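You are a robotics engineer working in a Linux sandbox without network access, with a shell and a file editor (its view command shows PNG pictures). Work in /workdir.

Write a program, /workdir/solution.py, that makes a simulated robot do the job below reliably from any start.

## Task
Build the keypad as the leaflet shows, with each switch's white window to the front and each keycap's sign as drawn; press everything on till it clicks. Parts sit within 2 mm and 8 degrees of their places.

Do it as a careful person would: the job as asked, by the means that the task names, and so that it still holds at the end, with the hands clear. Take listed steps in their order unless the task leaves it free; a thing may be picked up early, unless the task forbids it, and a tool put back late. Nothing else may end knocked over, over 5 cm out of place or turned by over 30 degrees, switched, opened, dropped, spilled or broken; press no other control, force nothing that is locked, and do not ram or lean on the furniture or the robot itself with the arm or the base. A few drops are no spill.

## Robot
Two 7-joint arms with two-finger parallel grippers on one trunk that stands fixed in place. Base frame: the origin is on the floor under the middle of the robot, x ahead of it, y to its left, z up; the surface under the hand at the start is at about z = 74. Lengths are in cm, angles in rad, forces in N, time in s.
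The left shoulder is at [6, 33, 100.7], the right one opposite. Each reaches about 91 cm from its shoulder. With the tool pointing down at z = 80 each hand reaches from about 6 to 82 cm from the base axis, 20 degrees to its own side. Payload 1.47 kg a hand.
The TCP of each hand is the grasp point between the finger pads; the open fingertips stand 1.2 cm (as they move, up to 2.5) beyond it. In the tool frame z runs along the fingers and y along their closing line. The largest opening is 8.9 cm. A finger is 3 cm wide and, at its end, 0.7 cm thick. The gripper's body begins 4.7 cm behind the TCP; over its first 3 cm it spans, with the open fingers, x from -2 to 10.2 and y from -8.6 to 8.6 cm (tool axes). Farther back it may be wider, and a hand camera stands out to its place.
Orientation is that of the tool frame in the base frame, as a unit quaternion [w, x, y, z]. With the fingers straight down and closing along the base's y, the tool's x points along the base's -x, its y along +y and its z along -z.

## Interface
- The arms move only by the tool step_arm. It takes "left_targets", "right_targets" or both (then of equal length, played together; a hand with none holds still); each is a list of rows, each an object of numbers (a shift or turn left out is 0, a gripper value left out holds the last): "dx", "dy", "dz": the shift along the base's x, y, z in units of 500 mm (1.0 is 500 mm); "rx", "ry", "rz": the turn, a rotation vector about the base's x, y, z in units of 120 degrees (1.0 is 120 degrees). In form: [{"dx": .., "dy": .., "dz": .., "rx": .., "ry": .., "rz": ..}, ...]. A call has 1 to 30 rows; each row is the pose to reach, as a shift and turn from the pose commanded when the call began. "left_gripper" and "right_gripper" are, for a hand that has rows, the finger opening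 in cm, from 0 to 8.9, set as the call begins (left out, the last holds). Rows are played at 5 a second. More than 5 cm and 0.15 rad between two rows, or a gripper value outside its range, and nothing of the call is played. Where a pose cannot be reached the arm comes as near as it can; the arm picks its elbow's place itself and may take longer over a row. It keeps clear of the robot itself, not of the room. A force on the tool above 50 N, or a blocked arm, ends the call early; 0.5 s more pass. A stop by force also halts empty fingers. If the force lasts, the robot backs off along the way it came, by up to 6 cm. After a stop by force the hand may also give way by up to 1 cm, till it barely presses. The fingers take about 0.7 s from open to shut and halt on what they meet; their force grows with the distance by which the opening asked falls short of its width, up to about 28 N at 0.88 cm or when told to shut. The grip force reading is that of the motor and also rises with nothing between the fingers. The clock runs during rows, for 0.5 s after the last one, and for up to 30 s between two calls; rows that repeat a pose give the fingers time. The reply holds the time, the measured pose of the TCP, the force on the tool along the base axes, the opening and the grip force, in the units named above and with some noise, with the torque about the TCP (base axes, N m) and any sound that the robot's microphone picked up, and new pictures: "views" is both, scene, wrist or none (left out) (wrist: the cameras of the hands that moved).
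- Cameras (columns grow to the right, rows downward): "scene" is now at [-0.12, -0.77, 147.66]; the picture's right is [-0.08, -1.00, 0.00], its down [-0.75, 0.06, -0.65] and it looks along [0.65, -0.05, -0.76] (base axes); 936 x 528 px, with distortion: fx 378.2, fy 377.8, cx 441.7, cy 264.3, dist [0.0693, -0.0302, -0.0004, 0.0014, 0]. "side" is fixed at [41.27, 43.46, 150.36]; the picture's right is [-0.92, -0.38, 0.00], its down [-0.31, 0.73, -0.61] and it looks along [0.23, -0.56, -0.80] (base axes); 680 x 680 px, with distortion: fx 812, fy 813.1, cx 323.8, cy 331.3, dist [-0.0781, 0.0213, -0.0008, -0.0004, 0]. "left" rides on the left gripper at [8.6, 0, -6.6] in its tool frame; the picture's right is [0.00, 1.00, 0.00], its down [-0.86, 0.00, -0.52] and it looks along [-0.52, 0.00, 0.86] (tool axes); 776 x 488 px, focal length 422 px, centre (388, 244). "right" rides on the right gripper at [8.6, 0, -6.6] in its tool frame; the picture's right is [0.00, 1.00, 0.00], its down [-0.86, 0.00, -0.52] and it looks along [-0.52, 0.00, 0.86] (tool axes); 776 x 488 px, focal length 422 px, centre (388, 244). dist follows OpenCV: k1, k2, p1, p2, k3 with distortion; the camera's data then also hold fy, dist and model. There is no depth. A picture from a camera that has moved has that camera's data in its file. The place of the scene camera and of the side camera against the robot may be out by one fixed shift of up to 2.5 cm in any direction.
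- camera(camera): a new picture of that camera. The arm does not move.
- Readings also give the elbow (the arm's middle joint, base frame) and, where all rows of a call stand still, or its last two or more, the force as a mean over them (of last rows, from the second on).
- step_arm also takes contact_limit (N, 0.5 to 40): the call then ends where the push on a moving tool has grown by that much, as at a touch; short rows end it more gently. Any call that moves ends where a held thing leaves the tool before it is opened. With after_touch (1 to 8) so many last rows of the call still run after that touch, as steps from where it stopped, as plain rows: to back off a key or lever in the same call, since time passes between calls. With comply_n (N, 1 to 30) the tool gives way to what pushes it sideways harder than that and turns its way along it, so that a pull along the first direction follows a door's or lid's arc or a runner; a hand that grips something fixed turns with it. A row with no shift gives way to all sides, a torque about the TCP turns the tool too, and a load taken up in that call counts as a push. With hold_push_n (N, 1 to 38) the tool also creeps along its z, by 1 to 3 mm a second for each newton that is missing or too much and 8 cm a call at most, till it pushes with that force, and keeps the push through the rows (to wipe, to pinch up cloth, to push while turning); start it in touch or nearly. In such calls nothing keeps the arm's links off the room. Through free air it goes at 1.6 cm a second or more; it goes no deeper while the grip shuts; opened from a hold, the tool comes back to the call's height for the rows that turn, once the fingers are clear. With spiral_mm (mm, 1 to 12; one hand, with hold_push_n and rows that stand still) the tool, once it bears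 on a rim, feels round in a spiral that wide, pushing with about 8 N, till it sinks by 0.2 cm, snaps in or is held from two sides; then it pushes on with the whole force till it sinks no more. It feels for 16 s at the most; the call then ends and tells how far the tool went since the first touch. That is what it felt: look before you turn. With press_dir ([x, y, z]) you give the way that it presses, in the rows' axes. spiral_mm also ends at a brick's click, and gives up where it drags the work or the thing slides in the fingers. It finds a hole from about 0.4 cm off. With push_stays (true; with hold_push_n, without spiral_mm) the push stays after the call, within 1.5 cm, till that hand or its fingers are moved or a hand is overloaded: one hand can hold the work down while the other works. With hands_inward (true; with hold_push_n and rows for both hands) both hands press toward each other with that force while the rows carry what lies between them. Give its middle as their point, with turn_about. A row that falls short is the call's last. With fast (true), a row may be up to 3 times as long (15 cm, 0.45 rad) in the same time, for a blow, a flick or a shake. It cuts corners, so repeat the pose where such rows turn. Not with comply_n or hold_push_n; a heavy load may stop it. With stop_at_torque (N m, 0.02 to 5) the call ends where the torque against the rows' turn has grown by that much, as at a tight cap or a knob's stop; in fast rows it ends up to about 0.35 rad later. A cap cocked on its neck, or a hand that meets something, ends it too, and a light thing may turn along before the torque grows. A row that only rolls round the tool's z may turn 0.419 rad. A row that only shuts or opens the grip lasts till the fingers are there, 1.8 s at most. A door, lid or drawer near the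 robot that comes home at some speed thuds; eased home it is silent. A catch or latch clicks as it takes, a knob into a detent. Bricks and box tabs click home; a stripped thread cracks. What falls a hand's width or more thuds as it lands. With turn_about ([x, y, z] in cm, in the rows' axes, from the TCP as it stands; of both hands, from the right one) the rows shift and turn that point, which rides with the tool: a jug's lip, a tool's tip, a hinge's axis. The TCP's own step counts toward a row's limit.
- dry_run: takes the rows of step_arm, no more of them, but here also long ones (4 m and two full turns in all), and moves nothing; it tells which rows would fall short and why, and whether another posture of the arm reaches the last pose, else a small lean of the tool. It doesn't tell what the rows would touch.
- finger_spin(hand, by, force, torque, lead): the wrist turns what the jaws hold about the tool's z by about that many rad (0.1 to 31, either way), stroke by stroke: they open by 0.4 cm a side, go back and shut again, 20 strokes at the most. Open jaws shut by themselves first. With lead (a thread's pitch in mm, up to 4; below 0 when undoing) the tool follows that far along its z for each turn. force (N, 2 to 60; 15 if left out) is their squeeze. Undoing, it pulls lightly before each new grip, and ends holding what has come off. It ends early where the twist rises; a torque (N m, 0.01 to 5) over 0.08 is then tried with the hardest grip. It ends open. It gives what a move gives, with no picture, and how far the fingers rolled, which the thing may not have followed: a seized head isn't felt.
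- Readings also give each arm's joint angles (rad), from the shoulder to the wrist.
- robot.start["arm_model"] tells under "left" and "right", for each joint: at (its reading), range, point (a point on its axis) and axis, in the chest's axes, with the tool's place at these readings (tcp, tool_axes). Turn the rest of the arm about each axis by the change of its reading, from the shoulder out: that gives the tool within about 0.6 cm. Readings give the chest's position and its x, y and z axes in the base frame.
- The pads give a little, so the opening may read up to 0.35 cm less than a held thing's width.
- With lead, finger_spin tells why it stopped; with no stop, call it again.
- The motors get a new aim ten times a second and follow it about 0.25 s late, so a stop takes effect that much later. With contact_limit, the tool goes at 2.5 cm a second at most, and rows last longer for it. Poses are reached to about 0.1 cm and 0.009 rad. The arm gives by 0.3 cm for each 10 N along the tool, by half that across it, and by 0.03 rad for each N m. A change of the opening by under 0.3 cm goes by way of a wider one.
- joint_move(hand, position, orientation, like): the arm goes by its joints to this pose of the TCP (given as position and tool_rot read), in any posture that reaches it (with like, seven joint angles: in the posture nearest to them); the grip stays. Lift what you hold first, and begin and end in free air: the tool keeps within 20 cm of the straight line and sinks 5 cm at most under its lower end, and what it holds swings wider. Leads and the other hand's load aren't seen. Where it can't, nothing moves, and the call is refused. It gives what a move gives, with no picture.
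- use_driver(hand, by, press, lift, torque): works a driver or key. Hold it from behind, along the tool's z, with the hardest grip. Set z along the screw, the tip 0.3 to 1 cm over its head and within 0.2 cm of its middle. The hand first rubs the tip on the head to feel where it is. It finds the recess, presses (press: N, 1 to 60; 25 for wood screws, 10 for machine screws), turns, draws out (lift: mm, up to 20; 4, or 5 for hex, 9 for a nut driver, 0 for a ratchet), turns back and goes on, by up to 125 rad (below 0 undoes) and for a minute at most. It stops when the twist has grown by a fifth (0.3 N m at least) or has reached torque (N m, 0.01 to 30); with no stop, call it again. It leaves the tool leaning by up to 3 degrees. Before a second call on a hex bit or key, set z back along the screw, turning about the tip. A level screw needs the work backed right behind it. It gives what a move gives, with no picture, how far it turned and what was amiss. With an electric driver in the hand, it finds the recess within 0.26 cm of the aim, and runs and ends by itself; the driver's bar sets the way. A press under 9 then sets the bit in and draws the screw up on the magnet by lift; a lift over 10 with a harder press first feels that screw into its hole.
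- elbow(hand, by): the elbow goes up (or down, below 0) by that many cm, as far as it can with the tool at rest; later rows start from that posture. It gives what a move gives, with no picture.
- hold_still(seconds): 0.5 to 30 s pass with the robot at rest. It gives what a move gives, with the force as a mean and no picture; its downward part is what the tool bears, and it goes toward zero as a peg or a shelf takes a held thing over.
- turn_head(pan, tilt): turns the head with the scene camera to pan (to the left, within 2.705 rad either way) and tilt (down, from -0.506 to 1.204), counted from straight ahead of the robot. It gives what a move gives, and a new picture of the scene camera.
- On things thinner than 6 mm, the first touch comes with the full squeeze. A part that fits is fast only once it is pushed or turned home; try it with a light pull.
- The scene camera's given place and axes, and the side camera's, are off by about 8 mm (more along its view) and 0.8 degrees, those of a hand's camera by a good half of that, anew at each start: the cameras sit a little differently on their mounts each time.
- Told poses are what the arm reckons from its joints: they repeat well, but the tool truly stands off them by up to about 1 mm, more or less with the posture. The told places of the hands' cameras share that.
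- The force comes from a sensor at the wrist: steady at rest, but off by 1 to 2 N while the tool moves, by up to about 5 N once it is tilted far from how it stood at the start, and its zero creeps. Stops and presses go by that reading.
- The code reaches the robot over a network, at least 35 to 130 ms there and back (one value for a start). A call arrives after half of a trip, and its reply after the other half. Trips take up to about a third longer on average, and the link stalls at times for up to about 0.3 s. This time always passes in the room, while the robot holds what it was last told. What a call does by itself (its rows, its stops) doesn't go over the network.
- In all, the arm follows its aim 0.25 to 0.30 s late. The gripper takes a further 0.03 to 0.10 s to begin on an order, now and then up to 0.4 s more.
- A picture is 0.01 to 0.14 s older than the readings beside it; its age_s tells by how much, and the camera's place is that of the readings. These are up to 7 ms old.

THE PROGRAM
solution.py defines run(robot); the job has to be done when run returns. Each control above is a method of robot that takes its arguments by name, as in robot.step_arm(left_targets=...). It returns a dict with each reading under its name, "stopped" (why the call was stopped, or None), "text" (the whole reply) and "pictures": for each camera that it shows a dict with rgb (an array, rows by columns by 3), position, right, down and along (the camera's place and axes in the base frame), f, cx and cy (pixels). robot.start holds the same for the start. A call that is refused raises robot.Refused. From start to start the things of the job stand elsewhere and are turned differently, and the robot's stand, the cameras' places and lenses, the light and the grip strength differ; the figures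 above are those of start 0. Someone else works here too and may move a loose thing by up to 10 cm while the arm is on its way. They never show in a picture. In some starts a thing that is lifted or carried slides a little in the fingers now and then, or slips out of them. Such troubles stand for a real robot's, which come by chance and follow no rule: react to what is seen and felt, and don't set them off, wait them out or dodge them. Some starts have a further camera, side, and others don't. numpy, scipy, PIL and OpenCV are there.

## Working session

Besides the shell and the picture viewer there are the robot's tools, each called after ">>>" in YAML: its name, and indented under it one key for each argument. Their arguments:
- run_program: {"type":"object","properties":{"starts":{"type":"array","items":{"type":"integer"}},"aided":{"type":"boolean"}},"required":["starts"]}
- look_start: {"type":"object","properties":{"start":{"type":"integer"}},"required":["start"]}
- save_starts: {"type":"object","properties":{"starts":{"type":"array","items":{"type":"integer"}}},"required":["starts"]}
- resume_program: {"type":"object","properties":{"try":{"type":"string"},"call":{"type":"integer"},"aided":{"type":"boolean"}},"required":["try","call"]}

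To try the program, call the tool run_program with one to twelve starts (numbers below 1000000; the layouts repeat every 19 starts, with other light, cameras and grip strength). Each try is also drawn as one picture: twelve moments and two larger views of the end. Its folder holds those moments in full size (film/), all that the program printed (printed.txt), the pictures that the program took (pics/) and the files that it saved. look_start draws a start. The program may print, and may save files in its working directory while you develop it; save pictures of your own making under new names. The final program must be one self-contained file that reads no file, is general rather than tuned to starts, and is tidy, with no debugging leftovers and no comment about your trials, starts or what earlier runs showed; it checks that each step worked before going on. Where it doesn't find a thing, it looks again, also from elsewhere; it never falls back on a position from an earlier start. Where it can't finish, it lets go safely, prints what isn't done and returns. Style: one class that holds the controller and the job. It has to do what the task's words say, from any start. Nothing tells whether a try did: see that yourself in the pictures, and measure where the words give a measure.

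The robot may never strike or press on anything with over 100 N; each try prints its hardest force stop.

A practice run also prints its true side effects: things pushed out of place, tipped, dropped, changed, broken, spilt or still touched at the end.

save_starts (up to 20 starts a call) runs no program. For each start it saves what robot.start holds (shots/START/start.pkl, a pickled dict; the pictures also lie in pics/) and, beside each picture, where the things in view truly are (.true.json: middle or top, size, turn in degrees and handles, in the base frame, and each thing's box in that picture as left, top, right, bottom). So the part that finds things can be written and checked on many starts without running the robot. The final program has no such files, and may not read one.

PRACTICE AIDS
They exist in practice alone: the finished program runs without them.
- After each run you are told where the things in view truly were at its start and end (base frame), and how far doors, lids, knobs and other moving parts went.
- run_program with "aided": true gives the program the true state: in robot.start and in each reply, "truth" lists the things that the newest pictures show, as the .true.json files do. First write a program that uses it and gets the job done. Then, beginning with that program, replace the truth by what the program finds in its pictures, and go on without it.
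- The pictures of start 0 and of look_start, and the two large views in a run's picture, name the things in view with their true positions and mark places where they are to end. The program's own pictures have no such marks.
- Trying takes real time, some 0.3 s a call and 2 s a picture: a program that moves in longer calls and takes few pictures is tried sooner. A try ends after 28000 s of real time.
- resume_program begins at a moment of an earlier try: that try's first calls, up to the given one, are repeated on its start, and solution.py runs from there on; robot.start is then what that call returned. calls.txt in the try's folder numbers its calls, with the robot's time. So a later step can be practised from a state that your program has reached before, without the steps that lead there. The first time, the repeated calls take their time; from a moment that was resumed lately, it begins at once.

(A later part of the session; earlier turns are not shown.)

```bash
cd /workdir && cat src/e_planning.py src/z_dev.py
```

```text
# ---------------------------------------------------------------- room, reach and grasps
# The room is a map of heights.  Arrays of tool poses are judged all at once.

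CELL, MAP_CORNER, MAP_SIZE = 0.1, np.array([25.0, -60.0]), (750, 1200)
SHOULDER = np.array([6.0, 33.0, 100.7])
ARM_LENGTH, WRIST_BEHIND, WRIST_ASIDE = 64.9, 24.7, 7.6
LEANS = DEG * np.r_[-180:180:15, np.outer([-1, 1], [5, 10, 22, 68, 112]).ravel()]


def cells(points):
    index = ((points[..., :2] - MAP_CORNER) / CELL + 0.5).astype(int)
    return np.clip(index[..., 0], 0, MAP_SIZE[0] - 1), np.clip(index[..., 1], 0, MAP_SIZE[1] - 1)


def stamped(heights, things):
    """The map with these posed models on it."""
    faces = []
    for shape, pose in things:
        points = moved(pose, shape.points)
        faces += [points[slice(*shape.spans[k])] for k in np.flatnonzero(shape.normals @ pose[2, :3] > 0.1)]
    layer = np.zeros_like(heights)
    for face in sorted(faces, key=lambda face: face[:, 2].max()):
        corners = (face[:, :2] - MAP_CORNER)[:, ::-1] / CELL * 16
        cv2.fillConvexPoly(layer, corners.astype("i4"), float(face[:, 2].max()), shift=4)
    return np.maximum(heights, layer)


def widened(heights, margin):
    return cv2.dilate(heights, np.ones((2 * round(margin / CELL) + 1,) * 2, "u1"))


def obstacle_map(points, ground):
    """Heights of the clusters that stand on the ground; what is behind a tall one counts as tall."""
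    points = points[points[:, 2] > ground[cells(points)] + 1.3]
    points = points[cKDTree(points).query_ball_point(points, 0.7, return_length=True) >= 20]
    voxels = tuple(((points - points.min(0, initial=1e3)) / 1.2).astype(int).T)
    filled = np.zeros([1 + axis.max(initial=0) for axis in voxels], bool)
    filled[voxels] = True
    cluster = ndimage.label(filled, np.ones((3, 3, 3)))[0][voxels]
    points = points[np.isin(cluster, cluster[points[:, 2] < ground.min() + 12])]
    heights = np.zeros_like(ground)
    np.maximum.at(heights, cells(points), points[:, 2])
    heights = cv2.morphologyEx(widened(heights, 0.2), cv2.MORPH_CLOSE, np.ones((31, 31), "u1"))
    return np.maximum(heights, np.maximum.accumulate(heights * (heights > ground.min() + 7)))


def clearance(heights, poses, points):
    """For each pose, how high above the map the lowest of the points is."""
    world = points @ poses[:, :3, :3].transpose(0, 2, 1) + poses[:, None, :3, 3]
    return (world[..., 2] - heights[cells(world)]).min(1)


def hand_points(narrow, wide):
    """Points on the outside of a hand whose fingers move between these two openings."""
    end = [(0, 0), (0.4, 0), (0.8, 0), (1.2, 0), (1.41, 0.09), (1.5, 0.3), (1.5, 0.8), (1.5, 1.5), (1.5, 2.6)]
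    finger = [(x, y, up) for x, up in end for y in (narrow / 2, wide / 2 + 0.2, wide / 2 + 0.72)]
    finger += [(x, wide / 2 + 1.41, up) for x, up in ((0, 0.7), (0.5, 0.9), (0.75, 1.4), (0.75, 2.6))]
    finger += [(1.5, wide / 2 + 2.1, 4.1), (2, max(5.5, wide / 2 + 4.2), 7.1)]
    finger = np.array(finger) * [1, 1, -1] + tip_depth(narrow) * Z
    camera = grid([2, 5, 8, 10.7], [-2.8, 0, 2.8], [-4.7, -9])
    housing = [circle(np.interp(back, (7.7, 13, 19, 25), (4, 5.5, 6, 7)), -back) for back in np.linspace(7.7, 25, 12)]
    quarters = [finger * [x, y, 1] for x, y in product((-1, 1), repeat=2)]
    return np.unique(np.vstack([*quarters, camera, *housing]), axis=0)


def posture(side, tools):
    """The reach that the arm has left, how far its wrist is wound, and the way back along it.

    The winding is the angle from the way back to the hand's camera.  It cannot pass through zero.
    """
    x, z = tools[..., :3, 0], tools[..., :3, 2]
    back = SHOULDER * [1, side, 1] - tools[..., :3, 3] + WRIST_BEHIND * z
    along = (back * z).sum(-1)
    slack = ARM_LENGTH - np.hypot(along, length(back - along[..., None] * z) - WRIST_ASIDE)
    upright = x[..., :2] + z[..., :2] * (x[..., 2] / (1.000001 - z[..., 2]))[..., None]
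    bearing = np.arctan2(back[..., 1], back[..., 0]) % (2 * np.pi)
    winding = side * (np.arctan2(upright[..., 1], upright[..., 0]) - bearing) % (2 * np.pi)
    return slack, winding, bearing


def strain(side, tools):
    """What these tool poses cost the arm; infinite where it cannot take them."""
    slack, winding, bearing = posture(side, tools)
    free = np.pi - abs(winding - np.pi)
    outward = -tools[..., 0, 2] * np.cos(bearing) - tools[..., 1, 2] * np.sin(bearing)
    cost = 0.15 * np.maximum(3.5 - slack, 0) ** 2 + 0.04 * winding + 2 * np.maximum(0.5 - free, 0)
    cost += 5 * np.maximum(outward - 0.55, 0)
    return np.where((slack > 1.2) & (free > 0.25), cost, np.inf)


def attitude(yaw, pitch):
    """The tool pointing down with its camera toward the robot, then pitched and yawed."""
    return turn(yaw * Z) @ turn((np.pi + pitch) * Y)


def route(side, corners, stride):
    """Tool poses along the corners in steps that a row may make, turning the way the wrist can."""
    def numbers(pose):
        _, winding, bearing = posture(side, pose)
        axis = np.cross(-Z, pose[:3, 2])
        swing = unit(axis) * np.arctan2(length(axis), -pose[2, 2])
        return np.r_[origin(pose), swing, bearing + side * winding - np.pi]

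    steps = [numbers(corners[0])]
    for corner in corners[1:]:
        change = numbers(corner) - steps[-1]
        count = np.ceil(max(length(change[:3]) / stride, length(change[3:]) / 0.125) - 1e-3)
        steps += list(steps[-1] + np.outer(np.arange(1, count + 1) / max(count, 1), change))
    return [shift(step[:3]) @ turn(step[3:6]) @ attitude(step[6], 0) for step in steps[1:] or steps]


def raised(tool, height):
    """The tool drawn upward so that its pads slide along what lies between them."""
    return shift(height * unit(Z - tool[2, 1] * tool[:3, 1])) @ tool


def fingertip_poses(point):
    """Tool poses in which a corner of the shut fingertips bears on a point from above."""
    tools = []
    for yaw, pitch in DEG * grid(np.arange(0, 360, 15), [-40, -30, -20, -10, 10, 20, 30, 40]):
        tool = attitude(yaw, pitch)
        tools.append(shift(point - moved(tool, [-1.3 * np.sign(pitch), 0, tip_depth(0)])) @ tool)
    return np.array(tools)


def best_push(points, others, everything):
    """The arm, start pose and stroke of a fingertip push that brings a part to more room, if any.

    The part is given by its points, and the room by its heights without the part and with it.
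    """
    low, high = points.min(0), points.max(0)
    centre, fingers, options = (low + high) / 2, hand_points(0, 0), []
    room = ndimage.distance_transform_edt(others < low[2] + 0.35) * CELL
    for tool in fingertip_poses(0 * X):
        way = unit(-tool[:3, 2] * [1, 1, 0])
        track = centre + np.outer(np.arange(1, 8, 0.5), way)
        cost = (0.1 * length(track - centre) - np.minimum(room[cells(track)], 3)
                + (others[cells(track)] < low[2] - 0.35) + 0.4 * np.maximum(track[:, 0] - 70, 0))
        cost[np.minimum.accumulate(room[cells(track)]) < min(room[cells(centre)], 0.9) - 0.2] = np.inf
        rear = centre + way * ((points - centre) @ way).min()
        for gap, aside, height in product((0.6, 1.0, 1.5), (-0.4, 0, 0.4), (low[2] + 0.3, high[2] - 0.45)):
            start = shift([*(rear - gap * way + aside * np.cross(way, Z))[:2], height]) @ tool
            total = cost.min() + 0.2 * gap + abs(aside) + 0.4 * (height - low[2]) + tool[2, 2]
            stroke = track[np.argmin(cost)] - centre + gap * way
            options += [(total + strain(side, start), arm, start, stroke) for arm, side in enumerate((1, -1))]
    for cost, arm, start, stroke in sorted(options, key=first):
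        if np.isfinite(cost) and clearance(everything, start[None], fingers)[0] > 0.12:
            path = np.array([shift(share * stroke) @ start for share in np.linspace(0, 1, 12)])
            if clearance(others, path, fingers).min() > 0.12 and np.isfinite(strain(1 - 2 * arm, path)).all():
                return arm, start, stroke
    return None


def grip(axis, width, widest, half, low, high):
    """All grasps that close along one axis of a part, on flanks of this half length and height."""
    flank = grid(np.linspace(-half, half, 13), np.linspace(low, high, 9)) @ [np.cross(axis, Z), Z]
    tools, costs = [], []
    for closing, lean in product((axis, -axis), LEANS):
        frame = np.eye(4)
        frame[:3, :3] = turn(lean * closing)[:3, :3] @ np.c_[np.cross(closing, -Z), closing, -Z]
        x, _, z = (flank @ frame[:3, :3]).T
        places = grid(x.mean() + np.arange(-1.6, 1.7, 0.2), np.arange(z.min() + 0.4, z.max() + 0.25, 0.08))
        touched = (np.clip((1.4 - abs(x - places[:, :1])) / 0.2, 0, 1)
                   * np.clip((places[:, 1:] - 0.05 - z) / 0.15, 0, 1)).mean(1)
        for (across, tip), share in zip(places[touched > 0.24], touched[touched > 0.24]):
            tools.append(frame @ shift([across, 0, tip - tip_depth(width)]))
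            costs.append(-1.2 * np.log(share) + 0.1 * abs(across - x.mean()))
    opening = widest + 0.8
    return Record(tools=np.array(tools), costs=np.array(costs), width=width, widest=widest,
                  opening=opening, points=hand_points(width, opening))


def grasp_costs(grips, pose, heights, steepest):
    """What each grasp of a part in this pose costs each arm."""
    tight, roomy = heights
    columns = []
    for one in grips:
        tools = pose @ one.tools
        lean = np.arccos(np.clip(-tools[:, 2, 2], -1, 1))
        cost = np.full((2, len(tools)), np.inf)
        live = np.flatnonzero((lean < steepest) & (abs(tools[:, 2, 1]) < 0.6))
        cost[:, live] = [strain(side, tools[live]) for side in (1, -1)]
        tips = one.points[one.points[:, 2] > 1.5]
        for points in (tips[::7], one.points):
            blocked = clearance(tight, tools[live], points) < 0.1
            cost[:, live[blocked]] = np.inf
            live = live[~blocked]
        crowded = np.clip((0.28 - clearance(roomy, tools[live], tips)) / 0.18, 0, 1)
        cost[:, live] += 0.6 * crowded + 2.2 * lean[live] ** 2 + 0.7 * lean[live]
        columns.append(cost)
    return np.hstack(columns)


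def first_leg(own_costs, sources, goals, stops):
    """The start of the cheapest way from a source to a goal, by way of up to three stops.

    Each place has the costs of all grasps there.  A part that lies on its side or back must come
    to a stop where its top can be seen.  Returns the cost of the whole way, then the first leg's
    source, arm, grasp and end.
    """
    ends, to_go = goals + stops, np.r_[np.zeros(len(goals)), np.full(len(stops), np.inf)]

    def barred(place):
        return len(goals) * int(tilt(place.pose) > 1)

    for _ in range(4):
        onward = np.array([end.costs + own_costs + rest for end, rest in zip(ends, to_go)])
        leg = {skip: onward[skip:].min(0, initial=np.inf) for skip in (0, len(goals))}
        to_go[len(goals):] = [(stop.costs + leg[barred(stop)]).min() + 2.0 for stop in stops]
    whole = np.array([source.costs + leg[barred(source)] for source in sources])
    number, arm, grasp = np.unravel_index(np.argmin(whole), whole.shape)
    onward[:barred(sources[number])] = np.inf
    return whole.min(), sources[number], arm, grasp, ends[np.argmin(onward[:, arm, grasp])]


def kind_of(name, shape, colour, grips, rests, seat_height, entry, count=1, **special):
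    """A kind of part.  Its home is `seat_height` over the plate; it meets its seat `entry` above that.

    Between two grasps it may be let go in one of the `rests`: a direction of the part that points
    down, and a height over the ground.  It is the same after any of its `turns`.
    """
    fields = {"likely": stable_poses(shape), "turns": [SAME], "sliding": SLIDING, **special}
    any_way = fields["likely"] + [lying(shape, down) for down in all_round(72)]
    return Record(name=name, shape=shape, colour=np.array(colour, float), grips=grips, count=count,
                  rests=[shift(height * Z) @ lying(shape, unit(down)) for down, height in rests],
                  any_way=[shift(-moved(pose, shape.middle)) @ pose for pose in any_way],
                  seat_height=seat_height, entry=entry, **fields)


SIDES = [X, -X, Y, -Y]
CAP_GRIPS = [grip(axis, 1.78, 1.8, 0.8, 0.05, 0.95) for axis in (X, Y)]
CAP_RESTS = [(-Z, 0), *[(0.5 * side - Z, 0) for side in SIDES], *[(side, 0.3) for side in SIDES]]
SWITCHES = kind_of("switch", SWITCH, STEM_RED,
                   [grip(X, 1.4, 1.57, 0.6, 0.08, 0.62), grip(Y, 1.36, 1.57, 0.6, 0.08, 0.62)],
                   [(side - 0.28 * Z, 0) for side in SIDES], 0, 0.5, 8)
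SCREENS = kind_of("screen", SCREEN, BOARD_BLUE,
                  [grip(Y, 4.0, 4.2, 0.9, 0.05, 0.95), grip(X, 2.0, 2.2, 1.9, 0.05, 0.95)],
                  [(-0.5 * X - Z, 0), (-Z, 0), (X, 0.3), (-X, 0.3)], 0, 0.7)
CAPS = [kind_of(name, keycap_model(*look), look[0], CAP_GRIPS, CAP_RESTS, 0.6, 0.42)
        for name, look in KEYCAPS.items()]
KNOBS = kind_of("knob", KNOB, STEEL, [grip(X, 2.2, 2.3, 0.3, 0.1, 1.35)],
                [(-Z, 0), (0.5 * Y - Z, 0), (-0.5 * Y - Z, 0), (Y, 0), (-Y, 0)], 0.27, 1.0, 2,
                likely=[lying(KNOB, Y), lying(KNOB, Z)], sliding=[*SLIDING[:5], 1e-4],
                turns=[turn(angle * Z) for angle in np.arange(12) * 15 * DEG])
KINDS = [SWITCHES, SCREENS, *CAPS, KNOBS]


# ---------------------------------------------------------------- development only
import pickle as _pickle, time as _time, io as _io, gzip as _gzip
DEV = Record(calls=0, t=0.0, file="log.txt", resume=None, seats=None, save=True, drops=(), only=None, seat=0, flip=0)
_SHARED = {**{"kind%d" % k: kind for k, kind in enumerate(KINDS)}, "body": BODY, "tray": TRAY, "holder": HOLDER}


def log(*items):
    def text(item):
        if isinstance(item, np.ndarray):
            return "[" + " ".join("%.3f" % x if abs(x) < 0.1 and k > 2 else "%.2f" % x for k, x in enumerate(item.ravel())) + "]"
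        return "%.2f" % item if isinstance(item, (float, np.floating)) else str(item)
    with open(DEV.file, "a") as file:
        print("%4d %6.1f" % (DEV.calls, DEV.t), *map(text, items), file=file)


class _Saver(_pickle.Pickler):
    def persistent_id(self, thing):
        return next((name for name, other in _SHARED.items() if other is thing), None)


class _Loader(_pickle.Unpickler):
    def persistent_load(self, name):
        return _SHARED[name]


def checkpoint(job):
    done = DEV.seat = next(k for k, seat in enumerate(job.seats) if not seat.done and not hasattr(seat, "met"))
    job.seats[done].met = True
    log("==== seat", done, "cpu", _time.process_time())
    if DEV.save:
        with _gzip.open("state%02d.pkl" % done, "wb", 1) as file:
            state = {k: v for k, v in job.state.items() if k != "pictures"}
            _Saver(file).dump((DEV.calls, {**vars(job), "robot": None, "state": state}))
    if DEV.seats is not None and done >= DEV.seats:
        raise SystemError("stop")


class Recorder:
    def __init__(self, robot):
        self.robot, self.start, self.Refused = robot, robot.start, robot.Refused
        self.keep("start", {}, robot.start)

    def keep(self, control, arguments, reply):
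        light = {**reply, "pictures": {name: {k: v for k, v in picture.items() if k != "rgb"}
                                       for name, picture in (reply.get("pictures") or {}).items()}}
        with open("rec.pkl", "ab") as file:
            _pickle.dump((DEV.calls, control, arguments, light), file)

    def __getattr__(self, control):
        def call(**arguments):
            DEV.calls += 1
            reply = getattr(self.robot, control)(**arguments)
            DEV.t = reply.get("t", DEV.t)
            self.keep(control, arguments, reply)
            for text in reply["text"].splitlines() if control != "camera" or "heard" in reply["text"] else ():
                if not text.startswith(("t:", "left_", "right_", "chest", "head pan", "left joints", "right joints")):
                    log("      NOTE", text[:170])
            return reply
        return call


_play, _rng = KeypadBuilder.play, np.random.default_rng()


def _dropping(self, hand, poses, opening=None, **options):
    if hand.held and DEV.seat in DEV.drops and len(poses) > 3 and length(origin(poses[-1]) - origin(poses[0])) > 4:
        DEV.drops = [k for k in DEV.drops if k != DEV.seat]
        cut = int(_rng.integers(1, len(poses)))
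        _play(self, hand, poses[:cut])
        if hand.held.part.kind is KNOBS and DEV.flip:
            tool = shift(2.5 * Z) @ self.tool(hand)
            inward = unit((SHOULDER * [1, hand.side, 1] - origin(tool)) * [1, 1, 0])
            poses, cut = [nudged(tool, np.r_[0, 0, 0, np.cross(inward, Z) * -DEV.flip * DEG])], 0
            self.go(hand, tool, 1.0)
            self.go(hand, poses[0], 1.0)
        log("FORCED DROP", hand.held.part.kind.name, origin(self.tool(hand) @ hand.held.pose))
        held, hand.held = hand.held, None
        _play(self, hand, poses[cut:cut + 1], self.width(hand) + 1.2)
        hand.held = held
        return _play(self, hand, [self.tool(hand)] * 2, 0)
    return _play(self, hand, poses, opening, **options)


KeypadBuilder.play = _dropping


def restored(robot, path):
    job = KeypadBuilder.__new__(KeypadBuilder)
    with _gzip.open(path) as file:
        DEV.calls, job.__dict__ = _Loader(file).load()
    job.robot = robot
    return job


def run(robot):
    robot = Recorder(robot)
    job = restored(robot, DEV.resume) if DEV.resume else KeypadBuilder(robot)
    for k, seat in enumerate(job.seats):
        seat.done = seat.done or DEV.only is not None and k not in DEV.only
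    try:
        job.build()
    except SystemError:
        pass
    log("==== end", sum(seat.done for seat in job.seats), "cpu", _time.process_time())
```

```bash
cd /workdir && sed -n 1,400p src/f_robot.py
```

```text
# ---------------------------------------------------------------- the robot

EASY_POSTURE = [0.58, 0.4, -0.3, 1.36, 0.19, 1.64, -2.87]
OPEN = 8.9
TOLERANCE = [0.2, 0.2, 8 * DEG]
TIME_LIMIT = 6000

# How well a part's pose is known: roughly, from one clear view of it upright, from three sides.
GUESSED, SEEN, EXAMINED = range(3)


class KeypadBuilder:
    """Finds the kit, then fills the body's seats in the leaflet's order.

    A step that does not work out raises RuntimeError.  The robot then frees its hands, looks
    again and plans anew.
    """

    def __init__(self, robot):
        self.robot, self.state, self.snaps = robot, robot.start, 0
        self.hands = [Record(name=name, side=side, held=None, parked=False, mount=np.zeros(6), gain=1)
                      for name, side in (("left", 1), ("right", -1))]
        for hand in self.hands:
            hand.camera = inverse(self.tool(hand)) @ self.camera_pose(robot.start["pictures"][hand.name])
        self.ground = np.full(MAP_SIZE, TABLE, "f4")
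        self.obstacles = np.zeros(MAP_SIZE, "f4")
        self.body = self.tray = None
        self.fixtures, self.parts, self.failed_tools, self.blanks = [], [], [], []
        order = [(SWITCHES, place) for place in HOLES] + [(SCREENS, SCREEN_PLACE)]
        order += [(CAPS[k], HOLES[k]) for k in (3, 2, 1, 0, 7, 6, 5, 4)] + [(KNOBS, place) for place in SHAFTS]
        self.seats = [Record(kind=kind, own=shift([*place, kind.seat_height]), done=False) for kind, place in order]

    # ------------------------------------------------------------ moving

    def call(self, control, **arguments):
        """Uses a control, and keeps count of the parts that snapped in and did not pop out again."""
        try:
            reply = getattr(self.robot, control)(**arguments)
        except self.robot.Refused as refusal:
            raise RuntimeError(f"{control} was refused: {refusal}") from refusal
        self.state = {**self.state, **reply}
        heard = " ".join(line for line in reply["text"].splitlines() if line.startswith("heard"))
        self.snaps += heard.count("snap") - heard.count("pop")

    def tool(self, hand):
        w, *vector = self.state[hand.name + "_tool_rot"]
        return shift(self.state[hand.name + "_position"]) @ turn(Rotation.from_quat([*vector, w]).as_rotvec())

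    def force(self, hand):
        return np.array(self.state[hand.name + "_force"])

    def width(self, hand):
        return self.state[hand.name + "_gripper_width"]

    def play(self, hand, poses, opening=None, **options):
        """Moves through the poses; returns whether the hand got through them without a stop."""
        if opening is not None:
            options[hand.name + "_gripper"] = float(opening)
        for k in range(0, len(poses), 22):
            start = self.tool(hand)
            steps = [difference(start, pose) / np.repeat([50, 120 * DEG], 3) for pose in poses[k:k + 22]]
            rows = [dict(zip(("dx", "dy", "dz", "rx", "ry", "rz"), step.tolist())) for step in steps]
            self.call("step_arm", **{hand.name + "_targets": rows}, **options)
            if hand.held and self.width(hand) < hand.held.grip.width - 0.5:
                self.forget(hand.held.part)
                hand.held = None
                raise RuntimeError("the part slipped out of the fingers")
            if self.state["stopped"] or "out of reach" in self.state["text"]:
                return False
        return True

    def go(self, hand, goal, stride, **options):
        return self.play(hand, route(hand.side, [self.tool(hand), goal], stride), **options)

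    def set_fingers(self, hand, opening):
        self.play(hand, [self.tool(hand)], opening)

    def travel(self, hand, goal, opening=None):
        """Goes to a pose; an arm that has wound itself up on the way is unwound and tries again."""
        hand.parked = False
        for last_try in (False, True):
            arrived = self.play(hand, self.way(hand, goal, opening) + [goal], opening)
            if arrived and length(difference(self.tool(hand), goal) * np.repeat([1, 10], 3)) < 0.8:
                return
            if last_try or self.state["stopped"]:
                raise RuntimeError(f"the {hand.name} hand did not get where it was sent")
            tool, home = self.tool(hand), np.array([50, 16 * hand.side, TABLE + 26])
            for at in ([*origin(tool)[:2], home[2]], home):
                self.go(hand, placed(self.tool(hand), np.array(at)), 3.0)
            self.unwind(hand, shift(home) @ attitude(0.6 * hand.side, 0))

    def way(self, hand, goal, opening):
        """The tool poses of the way to a goal that needs the least lift over the room."""
        start, width = self.tool(hand), self.width(hand)
        points = hand_points(*sorted([width, opening or width]))
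        if hand.held:
            points = np.vstack([points, moved(hand.held.pose, hand.held.part.kind.shape.points)])
        heights, ways = widened(self.heights(hand.held and hand.held.part), 0.6), []
        stride = 3.0 if hand.held else 4.5
        aside = (origin(start) + origin(goal)) / 2 - 9 * X
        for detour, vias in ((0, []), (2, [placed(start, origin(goal))]), (2, [placed(goal, origin(start))]),
                             (4, [placed(start, aside), placed(goal, aside)])):
            path = np.array([start, *route(hand.side, [start, *vias, goal], 1.0)])
            level = max((path[:, 2, 3] - clearance(heights, path, points)).max() + 0.9, path[:, 2, 3].min())
            corners = [shift(max(level - pose[2, 3], 0) * Z) @ pose for pose in (start, *vias, goal)]
            path = route(hand.side, [start, *corners, goal], stride)
            ways.append((level + detour + 50 * max(0.3 - posture(hand.side, np.array(path))[0].min(), 0), path))
        return min(ways, key=first)[1]

    def park(self, hand):
        if not hand.parked:
            self.travel(hand, shift([42, 33 * hand.side, TABLE + 29]) @ attitude(0.6 * hand.side, 0))
            hand.parked = True

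    def make_room_for(self, hand):
        self.park(self.hands[hand.side > 0])

    def unwind(self, hand, pose):
        """Goes to a high pose by the joints, so that elbow and wrist are in an easy posture."""
        *vector, w = Rotation.from_matrix(pose[:3, :3]).as_quat().tolist()
        self.call("joint_move", hand=hand.name, position=origin(pose).tolist(), orientation=[w, *vector],
                  like=EASY_POSTURE)

    # ------------------------------------------------------------ seeing

    @staticmethod
    def camera_pose(picture):
        axes = np.column_stack([picture[name] for name in ("right", "down", "along")])
        return shift(picture["position"]) @ turn(Rotation.from_matrix(axes).as_rotvec())

    def look(self, hand):
        self.call("camera", camera=hand.name)
        picture = self.state["pictures"][hand.name]
        told = self.camera_pose(picture)
        view = Record(hand=hand, raw=picture["rgb"], f=picture["f"], told=told, width=self.width(hand),
                      centre=np.array([picture["cx"], picture["cy"]]) - 0.5, tool=told @ inverse(hand.camera))
        return self.corrected(view)

    @staticmethod
    def corrected(view):
        """The view with its camera's mounting error and colour cast taken out."""
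        view.pose, view.rgb = view.told @ nudged(SAME, view.hand.mount), view.raw.astype("f4") * view.hand.gain
        view.hidden = cover(view, [(shape, view.tool @ pose) for pose in finger_poses(view.width)
                                   for shape in (FINGER, KNUCKLE)])
        return view

    def look_at(self, hand, target, distance, winding, pitch=10 * DEG):
        """Looks at a point from a free pose near that distance, winding of the wrist and pitch."""
        bearing = posture(hand.side, shift(target) @ attitude(0, 0))[2] - np.pi
        options = grid(np.arange(-6, 7) * 0.25, np.arange(-30, 21, 10) * DEG, [1, 1.2, 1.5])
        tools = []
        for aside, lean, scale in options:
            tool = attitude(bearing + hand.side * (winding + aside), lean)
            tools.append(shift(target - moved(tool @ hand.camera, distance * scale * Z)) @ tool)
        tools = np.array(tools)
        cost = strain(hand.side, tools) + abs(options - [0, pitch, 1]) @ [1, 1.5, 2]
        cost[clearance(widened(self.heights(), 1.5), tools, hand_points(0, OPEN)) < 4] = np.inf
        if not np.isfinite(cost.min()):
            raise RuntimeError("there is no free place to look from")
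        self.travel(hand, tools[np.argmin(cost)], None if hand.held else OPEN)
        return self.look(hand)

    def things(self, parts):
        """The posed models of the fixtures and these parts."""
        return ([(fixture.shape, fixture.pose) for fixture in self.fixtures]
                + [(part.kind.shape, part.pose) for part in parts])

    def heights(self, without=None):
        others = [part for part in self.parts if part is not without]
        return stamped(np.maximum(self.ground, self.obstacles), self.things(others))

    def floor(self):
        """The heights of everything that a part may lie on."""
        return stamped(self.ground, self.things([]))

    def lying_parts(self):
        return [part for part in self.parts if not any(hand.held and hand.held.part is part for hand in self.hands)]

    def riders(self, fixture):
        """The parts that sit on a fixture."""
        half = fixture.shape.points.max(0)[:2]
        return [part for part in self.lying_parts()
                if (abs(origin(inverse(fixture.pose) @ part.pose)[:2]) < half).all()]

    def follow(self, fixture, view, radius=0):
        """Measures a fixture's pose anew, if need be searching that far round; its parts go with it."""
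        riders = self.riders(fixture)
        things = [(fixture.shape, SAME)] + [(part.kind.shape, inverse(fixture.pose) @ part.pose) for part in riders]
        sigmas = [0.5, 0.5, 0.1, 0.002, 0.002, 0.05]
        pose, share = fit([view], things, fixture.pose, sigmas, (16, 6, 3, 2))
        if share < 0.55 and radius:
            seeds = [nudged(fixture.pose, np.r_[0, 0, 0, angle * Z]) for angle in np.arange(-9, 10) * 5 * DEG]
            pose = recognise([view], things, seeds, area(radius, 0.22), sigmas)[1]
            pose, share = fit([view], things, pose, sigmas)
        log("   follow", "body" if fixture is self.body else "tray", difference(fixture.pose, pose), share)  #D
        if share < 0.45:
            return False
        pose = levelled(pose)
        for part in riders:
            part.pose = pose @ inverse(fixture.pose) @ part.pose
        fixture.pose = pose
        return True

    def survey(self):
        """Finds the body, calibrates the hand cameras on it, and maps the bench."""
        for ahead in (48, 40, 56):
            views = [view for hand in self.hands for view in self.sweep(hand, ahead)]
            for hand, own in zip(self.hands, (views[:2], views[4:6])):
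                hand.mount, hand.gain = np.zeros(6), white_balance(np.vstack([view.raw for view in own]))
                hand.mount = mount_from_fingers(self.corrected(own[0]))
            downward = [self.corrected(view) for view in views[:2] + views[4:6]]
            score, body = self.find_fixture(BODY, downward, [ahead + 12, 0, TABLE + MAT_HEIGHT + BODY_HEIGHT])
            log("body", score, difference(SAME, body))  #D
            if score > 0.55:
                break
        else:
            raise RuntimeError("the keypad's body is not to be seen")
        self.body, measured = Record(shape=BODY, pose=body), []
        self.fixtures = [self.body]
        for hand in self.hands:
            self.make_room_for(hand)
            own = [view for view in downward if view.hand is hand]
            own += [self.look_at(hand, origin(body), 21, winding) for winding in (0.5, 2.0)]
            hand.mount, pose, shares = calibrate(own, hand.mount, body)
            log("calibrated", hand.name, hand.mount, difference(SAME, pose), shares)  #D
            measured.append(difference(SAME, pose) * [1, 1, 1, 0, 0, 1])
            views += own[2:]
        self.body.pose = nudged(SAME, np.mean(measured, axis=0))
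        self.map_bench([self.corrected(view) for view in views])

    def map_bench(self, views):
        """Finds the mat, the tray, the screen's holder, the parts and what is in the way."""
        downward, mat = views[:2] + views[4:6], self.body.pose[2, 3] - BODY_HEIGHT
        self.ground = stamped(np.full(MAP_SIZE, mat - MAT_HEIGHT, "f4"), [find_mat(downward, self.body.pose)])
        self.fixtures = [self.body]
        for shape, height in ((TRAY, TRAY_HEIGHT), (HOLDER, 0.95)):
            score, pose = self.find_fixture(shape, downward, [*origin(self.body.pose)[:2], mat + height])
            log("fixture", score, difference(SAME, pose))  #D
            if score > 0.55:
                self.fixtures.append(Record(shape=shape, pose=pose))
        self.tray = next((fixture for fixture in self.fixtures if fixture.shape is TRAY), None)
        self.map_obstacles(views[:8])
        self.notice(downward, thorough=False)
        self.notice(views, thorough=True)
        self.map_obstacles(views[:8])

    def map_obstacles(self, views):
        """Maps from stereo pairs whatever is not part of the kit."""
        views = [masked(view, self.things(self.parts)) for view in views]
        self.obstacles = obstacle_map(np.vstack(list(map(stereo, views[::2], views[1::2]))), self.floor())

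    def sweep(self, hand, ahead):
        """Two stereo pairs from high up: one looking down, one looking ahead."""
        views = []
        for aside, pitch in ((12, 12), (19, 12), (17, -22), (11, -22)):
            tool = attitude(0.1 * hand.side, pitch * DEG)
            tool = shift([ahead, aside * hand.side, TABLE + 36] - origin(tool @ hand.camera)) @ tool
            if views:
                self.travel(hand, tool, OPEN)
            else:
                self.unwind(hand, tool)
                self.play(hand, [tool], OPEN)
            views.append(self.look(hand))
        return views

    @staticmethod
    def find_fixture(shape, views, near):
        seeds, best = turned_about([SAME], near, 48), (0.0, SAME)
        for view in views:
            if best[0] < 0.8:
                found = recognise([view], [(shape, SAME)], seeds, area(30, 0.2), [0.5, 0.5, 0.3, 0.003, 0.003, 0.1])
                best = max(best, found, key=first)
        return best[0], levelled(best[1])

    def notice(self, views, thorough):
        """Searches the views for the parts that are not known yet; the surest finds come first."""
        for kinds in (KINDS[:-1], [KNOBS]):
            found = []
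            for view, least in [*product(views, [0.8]), (None, 0.33 if thorough else 0.6)]:
                for kind in filter(self.missing, kinds if view else ()):
                    found += self.candidates(view, kind, thorough or kind is SCREENS)
                for score, part in sorted(found, key=first, reverse=True):
                    if score > least and self.missing(part.kind) and self.is_vacant(middle_of(part)):
                        log("   noticed", part.kind.name, score, part.trust, difference(SAME, part.pose))  #D
                        self.parts.append(part)
                        patch = widened(stamped(0 * self.ground, [(part.kind.shape, part.pose)]), 1.3)
                        self.obstacles[self.obstacles < patch + 1.5] = 0

    def candidates(self, view, kind, thorough):
        """What in a view may be a missing part, with its score; what was a blank before counts less."""
        floor, support, room = self.floor(), stamped(self.ground, self.things(self.lying_parts())), self.heights()
        levels = np.arange(support.max(), support.min() - 0.1, -0.1)
        view = masked(view, [(part.kind.shape, part.pose) for part in self.lying_parts()
                             if part.kind is kind or not part.seated])
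        top = overhead(view, np.array([*view.pose[:2, 3] + 10 * view.pose[:2, 2], levels[-1] + 1.7]), 42, 5)
        count = self.missing(kind) + 3
        spots = blobs(top, kind.colour, 1.5 if kind is SWITCHES else 3, count)
        if kind is KNOBS:
            spots = np.vstack([discs(top, 5.5, count + 3), spots])
        elif kind is SWITCHES and thorough:
            spots = np.vstack([spots, blobs(top, np.array(BLACK), 3, count)])
        for spot in spots:
            ray = np.array([on_level(top, spot, level + 0.9) for level in levels]) - 0.9 * Z
            at = ray[np.argmax(ray[:, 2] - 0.1 <= support[cells(ray)])]
            at[2] = support[cells(at)]
            sight = np.linspace(at + 4 * Z, origin(view.pose), 60)
            if (sight[:, 2] > room[cells(sight)]).all():
                doubt = 0.1 * (not in_view(view, at + Z, int(12 * kind.shape.radius)))
                doubt += 0.2 * sum(other is kind and length(blank - at) < 2 for other, blank in self.blanks)
                score, pose = identify([view], kind, turned_about([SAME], at, 1 if kind is KNOBS else 24), kind.sliding)
                plain = score - doubt > 0.68 and at[2] == floor[cells(at)] and kind is not SCREENS
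                if thorough and score < 0.78:
                    other = identify([view], kind, turned_about(kind.likely, at, 18), TUMBLING)
                    if other[0] > score + 0.03:
                        score, pose, plain = *other, False
                yield score - doubt, Record(kind=kind, pose=pose, seated=False, trust=SEEN if plain else GUESSED)

    @staticmethod
    def loose(kind, parts):
        return [part for part in parts if part.kind is kind and not part.seated]

    def forget(self, part):
        self.parts = [other for other in self.parts if other is not part]

    def missing(self, kind):
        return kind.count - sum(part.kind is kind for part in self.parts)

    def is_vacant(self, points):
        return np.all([length(middle_of(part) - points) > 0.9 for part in self.lying_parts()], axis=0)

    def overlook(self, target, *stance):
        """Looks at a place with the nearer hand and follows the fixtures that it sees."""
        hand = next((hand for hand in self.hands if hand.held), self.hands[int(target[1] < 0)])
        self.make_room_for(hand)
        view = self.look_at(hand, target, *stance)
        if hand.held:
            view = masked(view, [(hand.held.part.kind.shape, view.tool @ hand.held.pose)])
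        for fixture in self.fixtures:
            if in_view(view, origin(fixture.pose)):
                self.follow(fixture, view, 13)
        return view

    def review(self, target, distance, winding):
        """Looks at a place, and brings all that is known about it up to date."""
        view = self.overlook(target, distance, winding)
        for part in self.lying_parts():
            if not part.seated and part.trust != GUESSED and in_view(view, origin(part.pose)):
                if not self.confirm(part, view, 0.5):
                    log("   gone", part.kind.name, origin(part.pose))  #D
                    self.forget(part)
        self.notice([view], thorough=True)

    @staticmethod
    def confirm(part, view, least):
        """Whether the view shows a part near its known place with that score; corrects its pose."""
        seeds = [part.pose]
        if part.trust == SEEN and part.kind is not KNOBS:
            seeds += turned_about([SAME], origin(part.pose))
        score, pose = identify([view], part.kind, seeds, part.kind.sliding)
        if least > 0.5: log("   seen", score, difference(part.pose, pose))  #D
        if score > least:
            part.pose = pose
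        return score > least

    def examine(self, part):
        """Looks at a part from three sides to learn how it lies; forgets it if it is not there."""
        at, views = middle_of(part), []
        for winding in np.array([0.5, 2.3, 4.1]) + 0.6 * (len(self.blanks) % 3):
            with suppress(RuntimeError):
                views.append(self.overlook(at, 17, winding, 0))
        self.forget(part)
        room, spots = self.heights(), at + area(1.8, lifts=np.arange(-2, 2.6, 0.15))
        highest = widened(room, 1.2) + 0.4 + 0.6 * part.kind.shape.radius
        spots = spots[(spots[:, 2] > room[cells(spots)]) & (spots[:, 2] < highest[cells(spots)]) & self.is_vacant(spots)]
        if views and len(spots):
            score, part.pose = identify(views, part.kind, turned_about(part.kind.any_way, at, 16), TUMBLING, spots - at, 12)
            log("   examined", part.kind.name, score, len(views), middle_of(part), "was", at, "tilt", tilt(part.pose) / DEG)  #D
            if score > 0.48 and self.is_vacant(middle_of(part)):
                part.trust = EXAMINED
                self.parts.append(part)
                return
        self.blanks.append((part.kind, at))

    def examine_guesses(self, kind):
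        for part in self.loose(kind, self.lying_parts()):
            if part.trust == GUESSED:
                self.examine(part)

    def search_for(self, kind):
        """Looks over the bench from several sides until all parts of a kind are known."""
        places = [(0, 0), (-3, -14), (-3, 14), (-14, 0), (10, 0), (8, -22), (8, 22), (-14, -22), (-14, 22)]
        self.examine_guesses(kind)
        for winding, place in product((0.6, 2.0), places):
            if self.missing(kind):
                with suppress(RuntimeError):
                    self.review(origin(self.body.pose) + [*place, -BODY_HEIGHT], 27, winding)
                self.examine_guesses(kind)
```

```bash
cd /workdir && sed -n 400,762p src/f_robot.py
```

```text
    # ------------------------------------------------------------ planning

    def next_parts(self, kind):
        """The parts of a kind to choose from; one that lies on the body has to go first."""
        parts = self.loose(kind, self.riders(self.body)) or self.loose(kind, self.parts)
        if not parts:
            raise RuntimeError(f"no {kind.name} is to be seen")
        return parts

    def plan(self, seat):
        """The next leg toward filling a seat, if there is one: part, hand, grasp and where to put it."""
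        kind, parts = seat.kind, self.next_parts(seat.kind)
        own_costs = np.concatenate([one.costs for one in kind.grips])
        tools = np.vstack([one.tools for one in kind.grips])
        grips = [one for one in kind.grips for _ in one.costs]

        def judged(places, without):
            heights = self.heights(without)
            heights = widened(heights, 0.1), widened(heights, 0.3)
            for place in places:
                place.costs = grasp_costs(kind.grips, place.pose, heights, steepest) + self.bad_experience(place.pose, tools)
            return places

        alone, most_tilt = parts[0] if len(parts) == 1 else None, max(tilt(part.pose) for part in parts) + 0.35
        for steepest, bound in ((32 * DEG, 3.5), (71 * DEG, np.inf)):
            sources = [source for part in parts for source in judged(
                [Record(part=part, turn=spin, pose=part.pose @ spin) for spin in kind.turns], part)]
            goals = judged([self.place_on(self.body, seat.own @ spin) for spin in kind.turns], alone)
            stops = judged(self.resting_places(kind, alone, most_tilt), alone) if bound == np.inf else []
            cost, source, arm, grasp, end = first_leg(own_costs, sources, goals, stops)
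            if cost < bound:
                log("plan", kind.name, self.hands[arm].name, "cost", cost, "from", origin(source.pose), tilt(source.pose) / DEG,  #D
                    "to", origin(end.pose), tilt(end.pose) / DEG, "leans",  #D
                    *[tilt(p.pose @ tools[grasp] @ turn(np.pi * X)) / DEG for p in (source, end)], "own", own_costs[grasp])  #D
                return Record(part=source.part, hand=self.hands[arm], grip=grips[grasp], grasp=source.turn @ tools[grasp],
                              end=self.place_on(end.base, end.own @ inverse(source.turn)))
        return None

    def bad_experience(self, pose, grasps):
        """A cost for each arm on the grasps that lead to tool poses like those that did not work."""
        costs = np.zeros((2, len(grasps)))
        for hand, failed in self.failed_tools:
            apart = length((grasps - inverse(pose) @ failed)[:, :3].reshape(-1, 12) * ([3, 3, 3, 0.7] * 3))
            costs[int(hand.side < 0)] += 2 * np.exp(-apart ** 2)
        return costs

    @staticmethod
    def place_on(base, own):
        return Record(base=base, own=own, pose=base.pose @ own if base else own)

    def free_spot(self, without):
        """The roomiest place on the mat that both hands reach."""
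        mat = np.median(self.ground[self.ground > self.ground.min()])
        uneven = abs(self.heights(without) - mat) > 0.05
        room = ndimage.distance_transform_edt(~uneven[::3, ::3]) * 3 * CELL
        spots = MAP_CORNER + grid(*map(np.arange, room.shape)) * 3 * CELL
        reach = np.maximum(*[length(spots - SHOULDER[:2] * [1, side]) for side in (1, -1)])
        return np.r_[spots[np.argmin(np.maximum(reach - 66, 0) - 3 * np.minimum(room.ravel(), 4.5) + 0.01 * reach)], mat]

    def resting_places(self, kind, without, most_tilt):
        """Where a part can be put down between two grasps: on the free mat, or in the tray."""
        poses = [pose for pose in kind.rests if tilt(pose) < most_tilt]
        places = [self.place_on(None, pose) for pose in turned_about(poses, self.free_spot(without), 8)]
        heights = widened(self.heights(without), 0.9)
        for pocket in POCKETS if kind is SWITCHES and self.tray else ():
            if heights[cells(moved(self.tray.pose, [*pocket, 0]))] < self.tray.pose[2, 3] + 0.1:
                places += [self.place_on(self.tray, own) for own in turned_about([SAME], [*pocket, 0], 4)]
        return places

    # ------------------------------------------------------------ handling

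    def settle_at(self, hand, goal):
        """Feels its way down to a pose and makes up for what the arm fell short by."""
        self.go(hand, goal, 0.5, contact_limit=4)
        for _ in range(2):
            off = difference(self.tool(hand), goal)
            log("      settle", -off)  #D
            if self.state["stopped"] or abs(off[:3]).max() < 0.08:
                break
            self.play(hand, [nudged(self.tool(hand), 0.7 * off)], contact_limit=4)
        return self.tool(hand)[2, 3] < goal[2, 3] + 0.18

    def take(self, leg):
        """Picks up the leg's part; returns False if it lies otherwise than planned."""
        hand, part = leg.hand, leg.part
        self.make_room_for(hand)
        self.travel(hand, raised(part.pose @ leg.grasp, 3.0), leg.grip.opening)
        view, planned = self.look(hand), part.pose
        if self.tray and any(rider is part for rider in self.riders(self.tray)):
            self.follow(self.tray, view)
        if not self.confirm(part, view, 0.6) and part.trust != EXAMINED:
            part.trust = GUESSED
            return False
        change = difference(planned, part.pose)
        if length(change[:3]) > 0.35 or length(change[3:]) > 7 * DEG:
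            return False
        tool = part.pose @ leg.grasp
        self.go(hand, raised(tool, 1.6), 1.5)
        if not self.settle_at(hand, tool):
            raise RuntimeError(f"a finger met something beside the {part.kind.name}")
        held = inverse(self.tool(hand)) @ part.pose
        self.set_fingers(hand, 0)
        log("   gripped", self.width(hand), self.force(hand), difference(tool, self.tool(hand)))  #D
        if not leg.grip.width - 0.2 < self.width(hand) < leg.grip.widest + 0.1:
            self.set_fingers(hand, leg.grip.opening)
            raise RuntimeError(f"the fingers did not close properly on the {part.kind.name}")
        held[1, 3] = inverse(leg.grasp)[1, 3]
        hand.held = Record(part=part, pose=held, grip=leg.grip)
        self.go(hand, shift(2.4 * Z) @ self.tool(hand), 0.8)
        return True

    def measure_hold(self, hand, view):
        """Finds how the part sits in the fingers, where it may have swung or slid."""
        held, best = hand.held, (0.0, SAME)
        for swing, slide in product((0, -0.3, 0.3, -0.6, 0.6), (0, 0.35)):
            if best[0] < 0.55:
                guess = view.tool @ nudged(held.pose, np.array([0, 0, slide, 0, swing, 0]))
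                pose, share = fit([view], [(held.part.kind.shape, SAME)], guess,
                                  [0.12, 0.05, 0.12, 0.06, 0.08, 0.02], (20, 8, 3, 3, 2), view.tool)
                best = max(best, (share - 0.08 * bool(swing or slide), inverse(view.tool) @ pose), key=first)
        log("   in hand", best[0], difference(held.pose, best[1]), "w", self.width(hand))  #D
        if best[0] > 0.4:
            held.pose = best[1]
        return best[0] > 0.4

    def aim(self, hand, place):
        """Hovers over a place and measures the held part against it; returns the tool's goal."""
        held, kind = hand.held, hand.held.part.kind
        hover = shift((kind.entry + 0.9) * Z)
        goal = self.place_on(place.base, place.own).pose @ inverse(held.pose)
        for _ in range(4):
            if length(difference(self.tool(hand), hover @ goal)[:3]) > 1.5:
                self.travel(hand, hover @ goal)
            else:
                self.go(hand, hover @ goal, 0.8)
            view = self.look(hand)
            if not self.measure_hold(hand, view) and place.base:
                raise RuntimeError(f"the {kind.name} does not sit in the fingers as it should")
            if place.base and not self.follow(place.base, masked(view, [(kind.shape, view.tool @ held.pose)])):
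                raise RuntimeError(f"the place for the {kind.name} is not where it was")
            goal = self.place_on(place.base, place.own).pose @ inverse(held.pose)
            room = clearance(self.heights(held.part), goal[None], held.grip.points)[0]
            if place.base and (room < -0.2 or posture(hand.side, hover @ goal)[0] < 0.2):
                raise RuntimeError(f"the {kind.name} cannot be put in with this hold")
            off = difference(hover @ goal, view.tool)
            if length(off[:2]) < 0.35 and length(off[3:]) < 3 * DEG:
                break
        return goal

    def press(self, hand, goal, entry, push):
        """Lowers the tool toward its goal till a part snaps or it pushes that hard, then eases off.

        In touch it gives way sideways and makes up for the arm's bending outward.  Returns how
        far above the goal the tool got.
        """
        rest, snaps, bent = self.force(hand), self.snaps, np.zeros(3)
        self.go(hand, shift((entry + 0.4) * Z) @ goal, 0.5)
        for _ in range(30):
            tool, force = self.tool(hand), self.force(hand) - rest
            above = tool[2, 3] - goal[2, 3]
            log("      press", difference(goal, tool), force, "CLICK" * (self.snaps > snaps))  #D
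            if self.snaps > snaps or force[2] > push or above < -0.8:
                break
            if length(force) < 1.2 and above > entry - 0.1:
                self.play(hand, [shift((above - 0.25) * Z) @ goal])
            else:
                inward = unit(SHOULDER[:2] * [1, hand.side] - tool[:2, 3]) * 0.08 * (force[2] > 1.5)
                step = np.r_[0.05 * force[:2] + inward, -0.25]
                self.play(hand, [shift(step) @ tool])
                bent += step + origin(tool) - origin(self.tool(hand))
        self.play(hand, [shift(-bent) @ self.tool(hand)])
        log("      eased", difference(goal, self.tool(hand)), self.force(hand) - rest, bent)  #D
        return above

    def put(self, hand, place):
        """Lowers the held part into its place, trying beside it if it stays on the rim, and lets go."""
        held, entry = hand.held, hand.held.part.kind.entry
        for aside in (0 * X, X, -X, Y, -Y):
            goal, snaps = shift(0.1 * aside) @ self.aim(hand, place), self.snaps
            above = self.press(hand, goal, entry, 7 if place.base is self.body else 2)
            if above < entry - 0.17 or self.snaps > snaps or not place.base:
                break
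            self.go(hand, shift((entry + 0.9) * Z) @ goal, 0.5)
        else:
            raise RuntimeError(f"the {held.part.kind.name} would not go in")
        held.part.pose, hand.held = self.place_on(place.base, place.own).pose, None
        held.part.trust = SEEN if place.base else GUESSED
        self.set_fingers(hand, held.grip.opening - 0.1)
        log("      let go", difference(goal, self.tool(hand)), self.force(hand), self.width(hand))  #D
        self.go(hand, raised(self.tool(hand), 3.0), 1.0)

    def set_down(self, hand, anywhere):
        """Puts the held part in the best place that its present grasp allows."""
        held, kind = hand.held, hand.held.part.kind
        places = [place for place in self.resting_places(kind, held.part, np.pi) if not (anywhere and place.base)]
        poses = np.array([place.pose for place in places])
        tools = poses @ inverse(held.pose)
        cost = strain(hand.side, tools) + 3 * (1 + tools[:, 2, 2]) - poses[:, 2, 2]
        cost += 10 * np.maximum(-clearance(widened(self.heights(held.part), 0.1), tools, held.grip.points), 0)
        self.put(hand, places[np.argmin(cost)])

    def free_hands(self):
        for hand, anywhere in product(self.hands, (False, True)):
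            if hand.held:
                with suppress(RuntimeError):
                    self.set_down(hand, anywhere)

    def thumb(self, part, push):
        """Presses on the top of a part with the shut fingertips."""
        tools = fingertip_poses(origin(part.pose) + part.kind.shape.points[:, 2].max() * Z)
        room = clearance(widened(self.heights(part), 0.1), tools, hand_points(0, 0))
        costs = np.array([strain(hand.side, tools) + hand.parked + 4 * (1 + tools[:, 2, 2])
                          + 8 * np.maximum(0.25 - room, 0) for hand in self.hands])
        arm, best = np.unravel_index(np.argmin(costs), costs.shape)
        hand, hover = self.hands[arm], shift(2.5 * Z) @ tools[best]
        self.make_room_for(hand)
        self.travel(hand, hover, 0)
        was = origin(part.pose)
        self.follow(self.body, self.look(hand))
        self.press(hand, shift(origin(part.pose) - was) @ tools[best], part.kind.entry, push)
        self.go(hand, hover, 1.0)

    def shove(self, part):
        """Pushes a part that no grasp suits to a roomier place with the shut fingertips."""
        push = best_push(moved(part.pose, part.kind.shape.points),
                         widened(self.heights(part), 0.1), widened(self.heights(), 0.1))
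        if not push:
            raise RuntimeError(f"no hand can get at the {part.kind.name}")
        hand, start, stroke = self.hands[push[0]], *push[1:]
        log("shove", hand.name, part.kind.name, origin(part.pose), stroke, start[:3, 2], origin(start))  #D
        self.make_room_for(hand)
        self.travel(hand, raised(start, 2.5), 0)
        self.settle_at(hand, start)
        self.go(hand, shift(stroke) @ self.tool(hand), 0.5, contact_limit=4)
        self.go(hand, shift(-0.3 * unit(stroke) + 3 * Z) @ self.tool(hand), 1.0)
        self.forget(part)
        self.review(origin(part.pose) + 0.6 * stroke, 22, 0.6)

    # ------------------------------------------------------------ the job

    def misfit(self, seat, pose):
        """How far a pose is from a seat: sideways, upward and in its turn."""
        off = difference(self.body.pose @ seat.own, pose)
        return np.array([length(off[:2]), off[2], tilt(pose) if seat.kind is KNOBS else length(off[3:])])

    def shows(self, view, seat, limits):
        """Whether the view shows the right part in a seat, within these limits of misfit."""
        pose, share = fit([view], [(seat.kind.shape, SAME)], self.body.pose @ seat.own,
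                          [0.05, 0.05, 0.4, 0.05, 0.05, 0.1], (10, 5, 3, 2))
        log("   seat shows", seat.kind.name, share, self.misfit(seat, pose))  #D
        return share > 0.4 and (self.misfit(seat, pose) < limits).all()

    def secure(self, seat, part):
        """Sees to it that the part standing in a seat has snapped in, and none beside it has popped."""
        seated = sorted((other for other in self.parts if other.seated),
                        key=lambda other: length(origin(other.pose) - origin(part.pose)))
        for target, push in [(part, 12), (part, 20), *product(seated[:3], [12]), (part, 28), (None, 0)]:
            if self.snaps > len(seated):
                break
            limits = [0.4, seat.kind.entry + 0.15, 20 * DEG] if target else TOLERANCE
            if not self.shows(self.overlook(origin(part.pose), 19, 0.6), seat, limits):
                part.trust = GUESSED
                return
            if target:
                self.thumb(target, push)
        self.snaps = len(seated) + 1
        part.pose, part.seated, seat.done = self.body.pose @ seat.own, True, True

    def fill(self, seat):
        """Makes one move toward filling a seat."""
        self.free_hands()
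        self.examine_guesses(seat.kind)
        if not self.loose(seat.kind, self.parts):
            self.search_for(seat.kind)
        if not self.standing_in(seat):
            self.bring(seat)
        for part in self.standing_in(seat):
            self.secure(seat, part)

    def standing_in(self, seat):
        return [part for part in self.loose(seat.kind, self.lying_parts()) if part.trust != GUESSED
                and (self.misfit(seat, part.pose) < [0.4, seat.kind.entry + 0.1, 20 * DEG]).all()]

    def bring(self, seat):
        """Carries a part to a seat or to a stop on the way; one that cannot be gripped is pushed."""
        leg = self.plan(seat)
        if not leg:
            part = self.next_parts(seat.kind)[0]
            (self.shove if part.trust == EXAMINED else self.examine)(part)
            return
        try:
            if self.take(leg):
                self.put(leg.hand, leg.end)
        except RuntimeError as trouble:
            print(f"{trouble}; looking again")
            log("TROUBLE", trouble)  #D
            leg.part.trust = GUESSED
            self.back_off(leg.hand)
            self.search_for(seat.kind)

    def back_off(self, hand):
        """Leaves a pose that gave trouble, so that later plans shun it, and looks at the place."""
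        tool = self.tool(hand)
        self.failed_tools.append((hand, tool))
        self.go(hand, raised(tool, 2.5), 1.0)
        self.review(np.r_[moved(tool, 2.4 * Z)[:2], TABLE + 1.5], 24, 0.6 + 0.7 * ((len(self.failed_tools) - 1) % 3))

    def start_over(self, kind):
        """Forgets the loose parts of a kind and maps the bench anew."""
        self.free_hands()
        for part in self.loose(kind, self.lying_parts()):
            self.forget(part)
        self.blanks = []
        self.overlook(origin(self.body.pose), 27, 0.6)
        for hand in self.hands:
            self.park(hand)
        self.map_bench([view for hand in self.hands for view in self.sweep(hand, self.body.pose[0, 3] - 15)])

    def finish(self, seat):
        """Keeps at a seat till it is filled or the attempts are used up."""
        attempts = 0
        while not seat.done and attempts < 32 and self.state["t"] < TIME_LIMIT:
            attempts += 1
            try:
                if attempts % 8 == 0:
                    self.start_over(seat.kind)
                self.fill(seat)
            except RuntimeError as trouble:
                print(f"{trouble}; mapping the bench again")
                log("BIG TROUBLE", trouble)  #D
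                attempts |= 7

    def assemble(self):
        if not self.body:  #D
            self.survey()  #D
        #F self.survey()
        for seat in self.seats:
            if seat.done:  #D
                continue  #D
            checkpoint(self)  #D
            self.finish(seat)
            if not seat.done:
                raise RuntimeError(f"the {seat.kind.name} could not be fitted")
        view = self.overlook(origin(self.body.pose), 21, 0.6)
        for seat in self.seats[len(HOLES):]:
            seat.done = self.shows(view, seat, TOLERANCE)

    def build(self):
        try:
            self.assemble()
        except RuntimeError as trouble:
            print(trouble)
        self.free_hands()
        for hand in self.hands:
            with suppress(RuntimeError):
                self.park(hand)
        left = [seat.kind.name for seat in self.seats if not seat.done]
        print("Not in place: " + ", ".join(left) if left else "The keypad is built.")


def run(robot):
    KeypadBuilder(robot).build()
```

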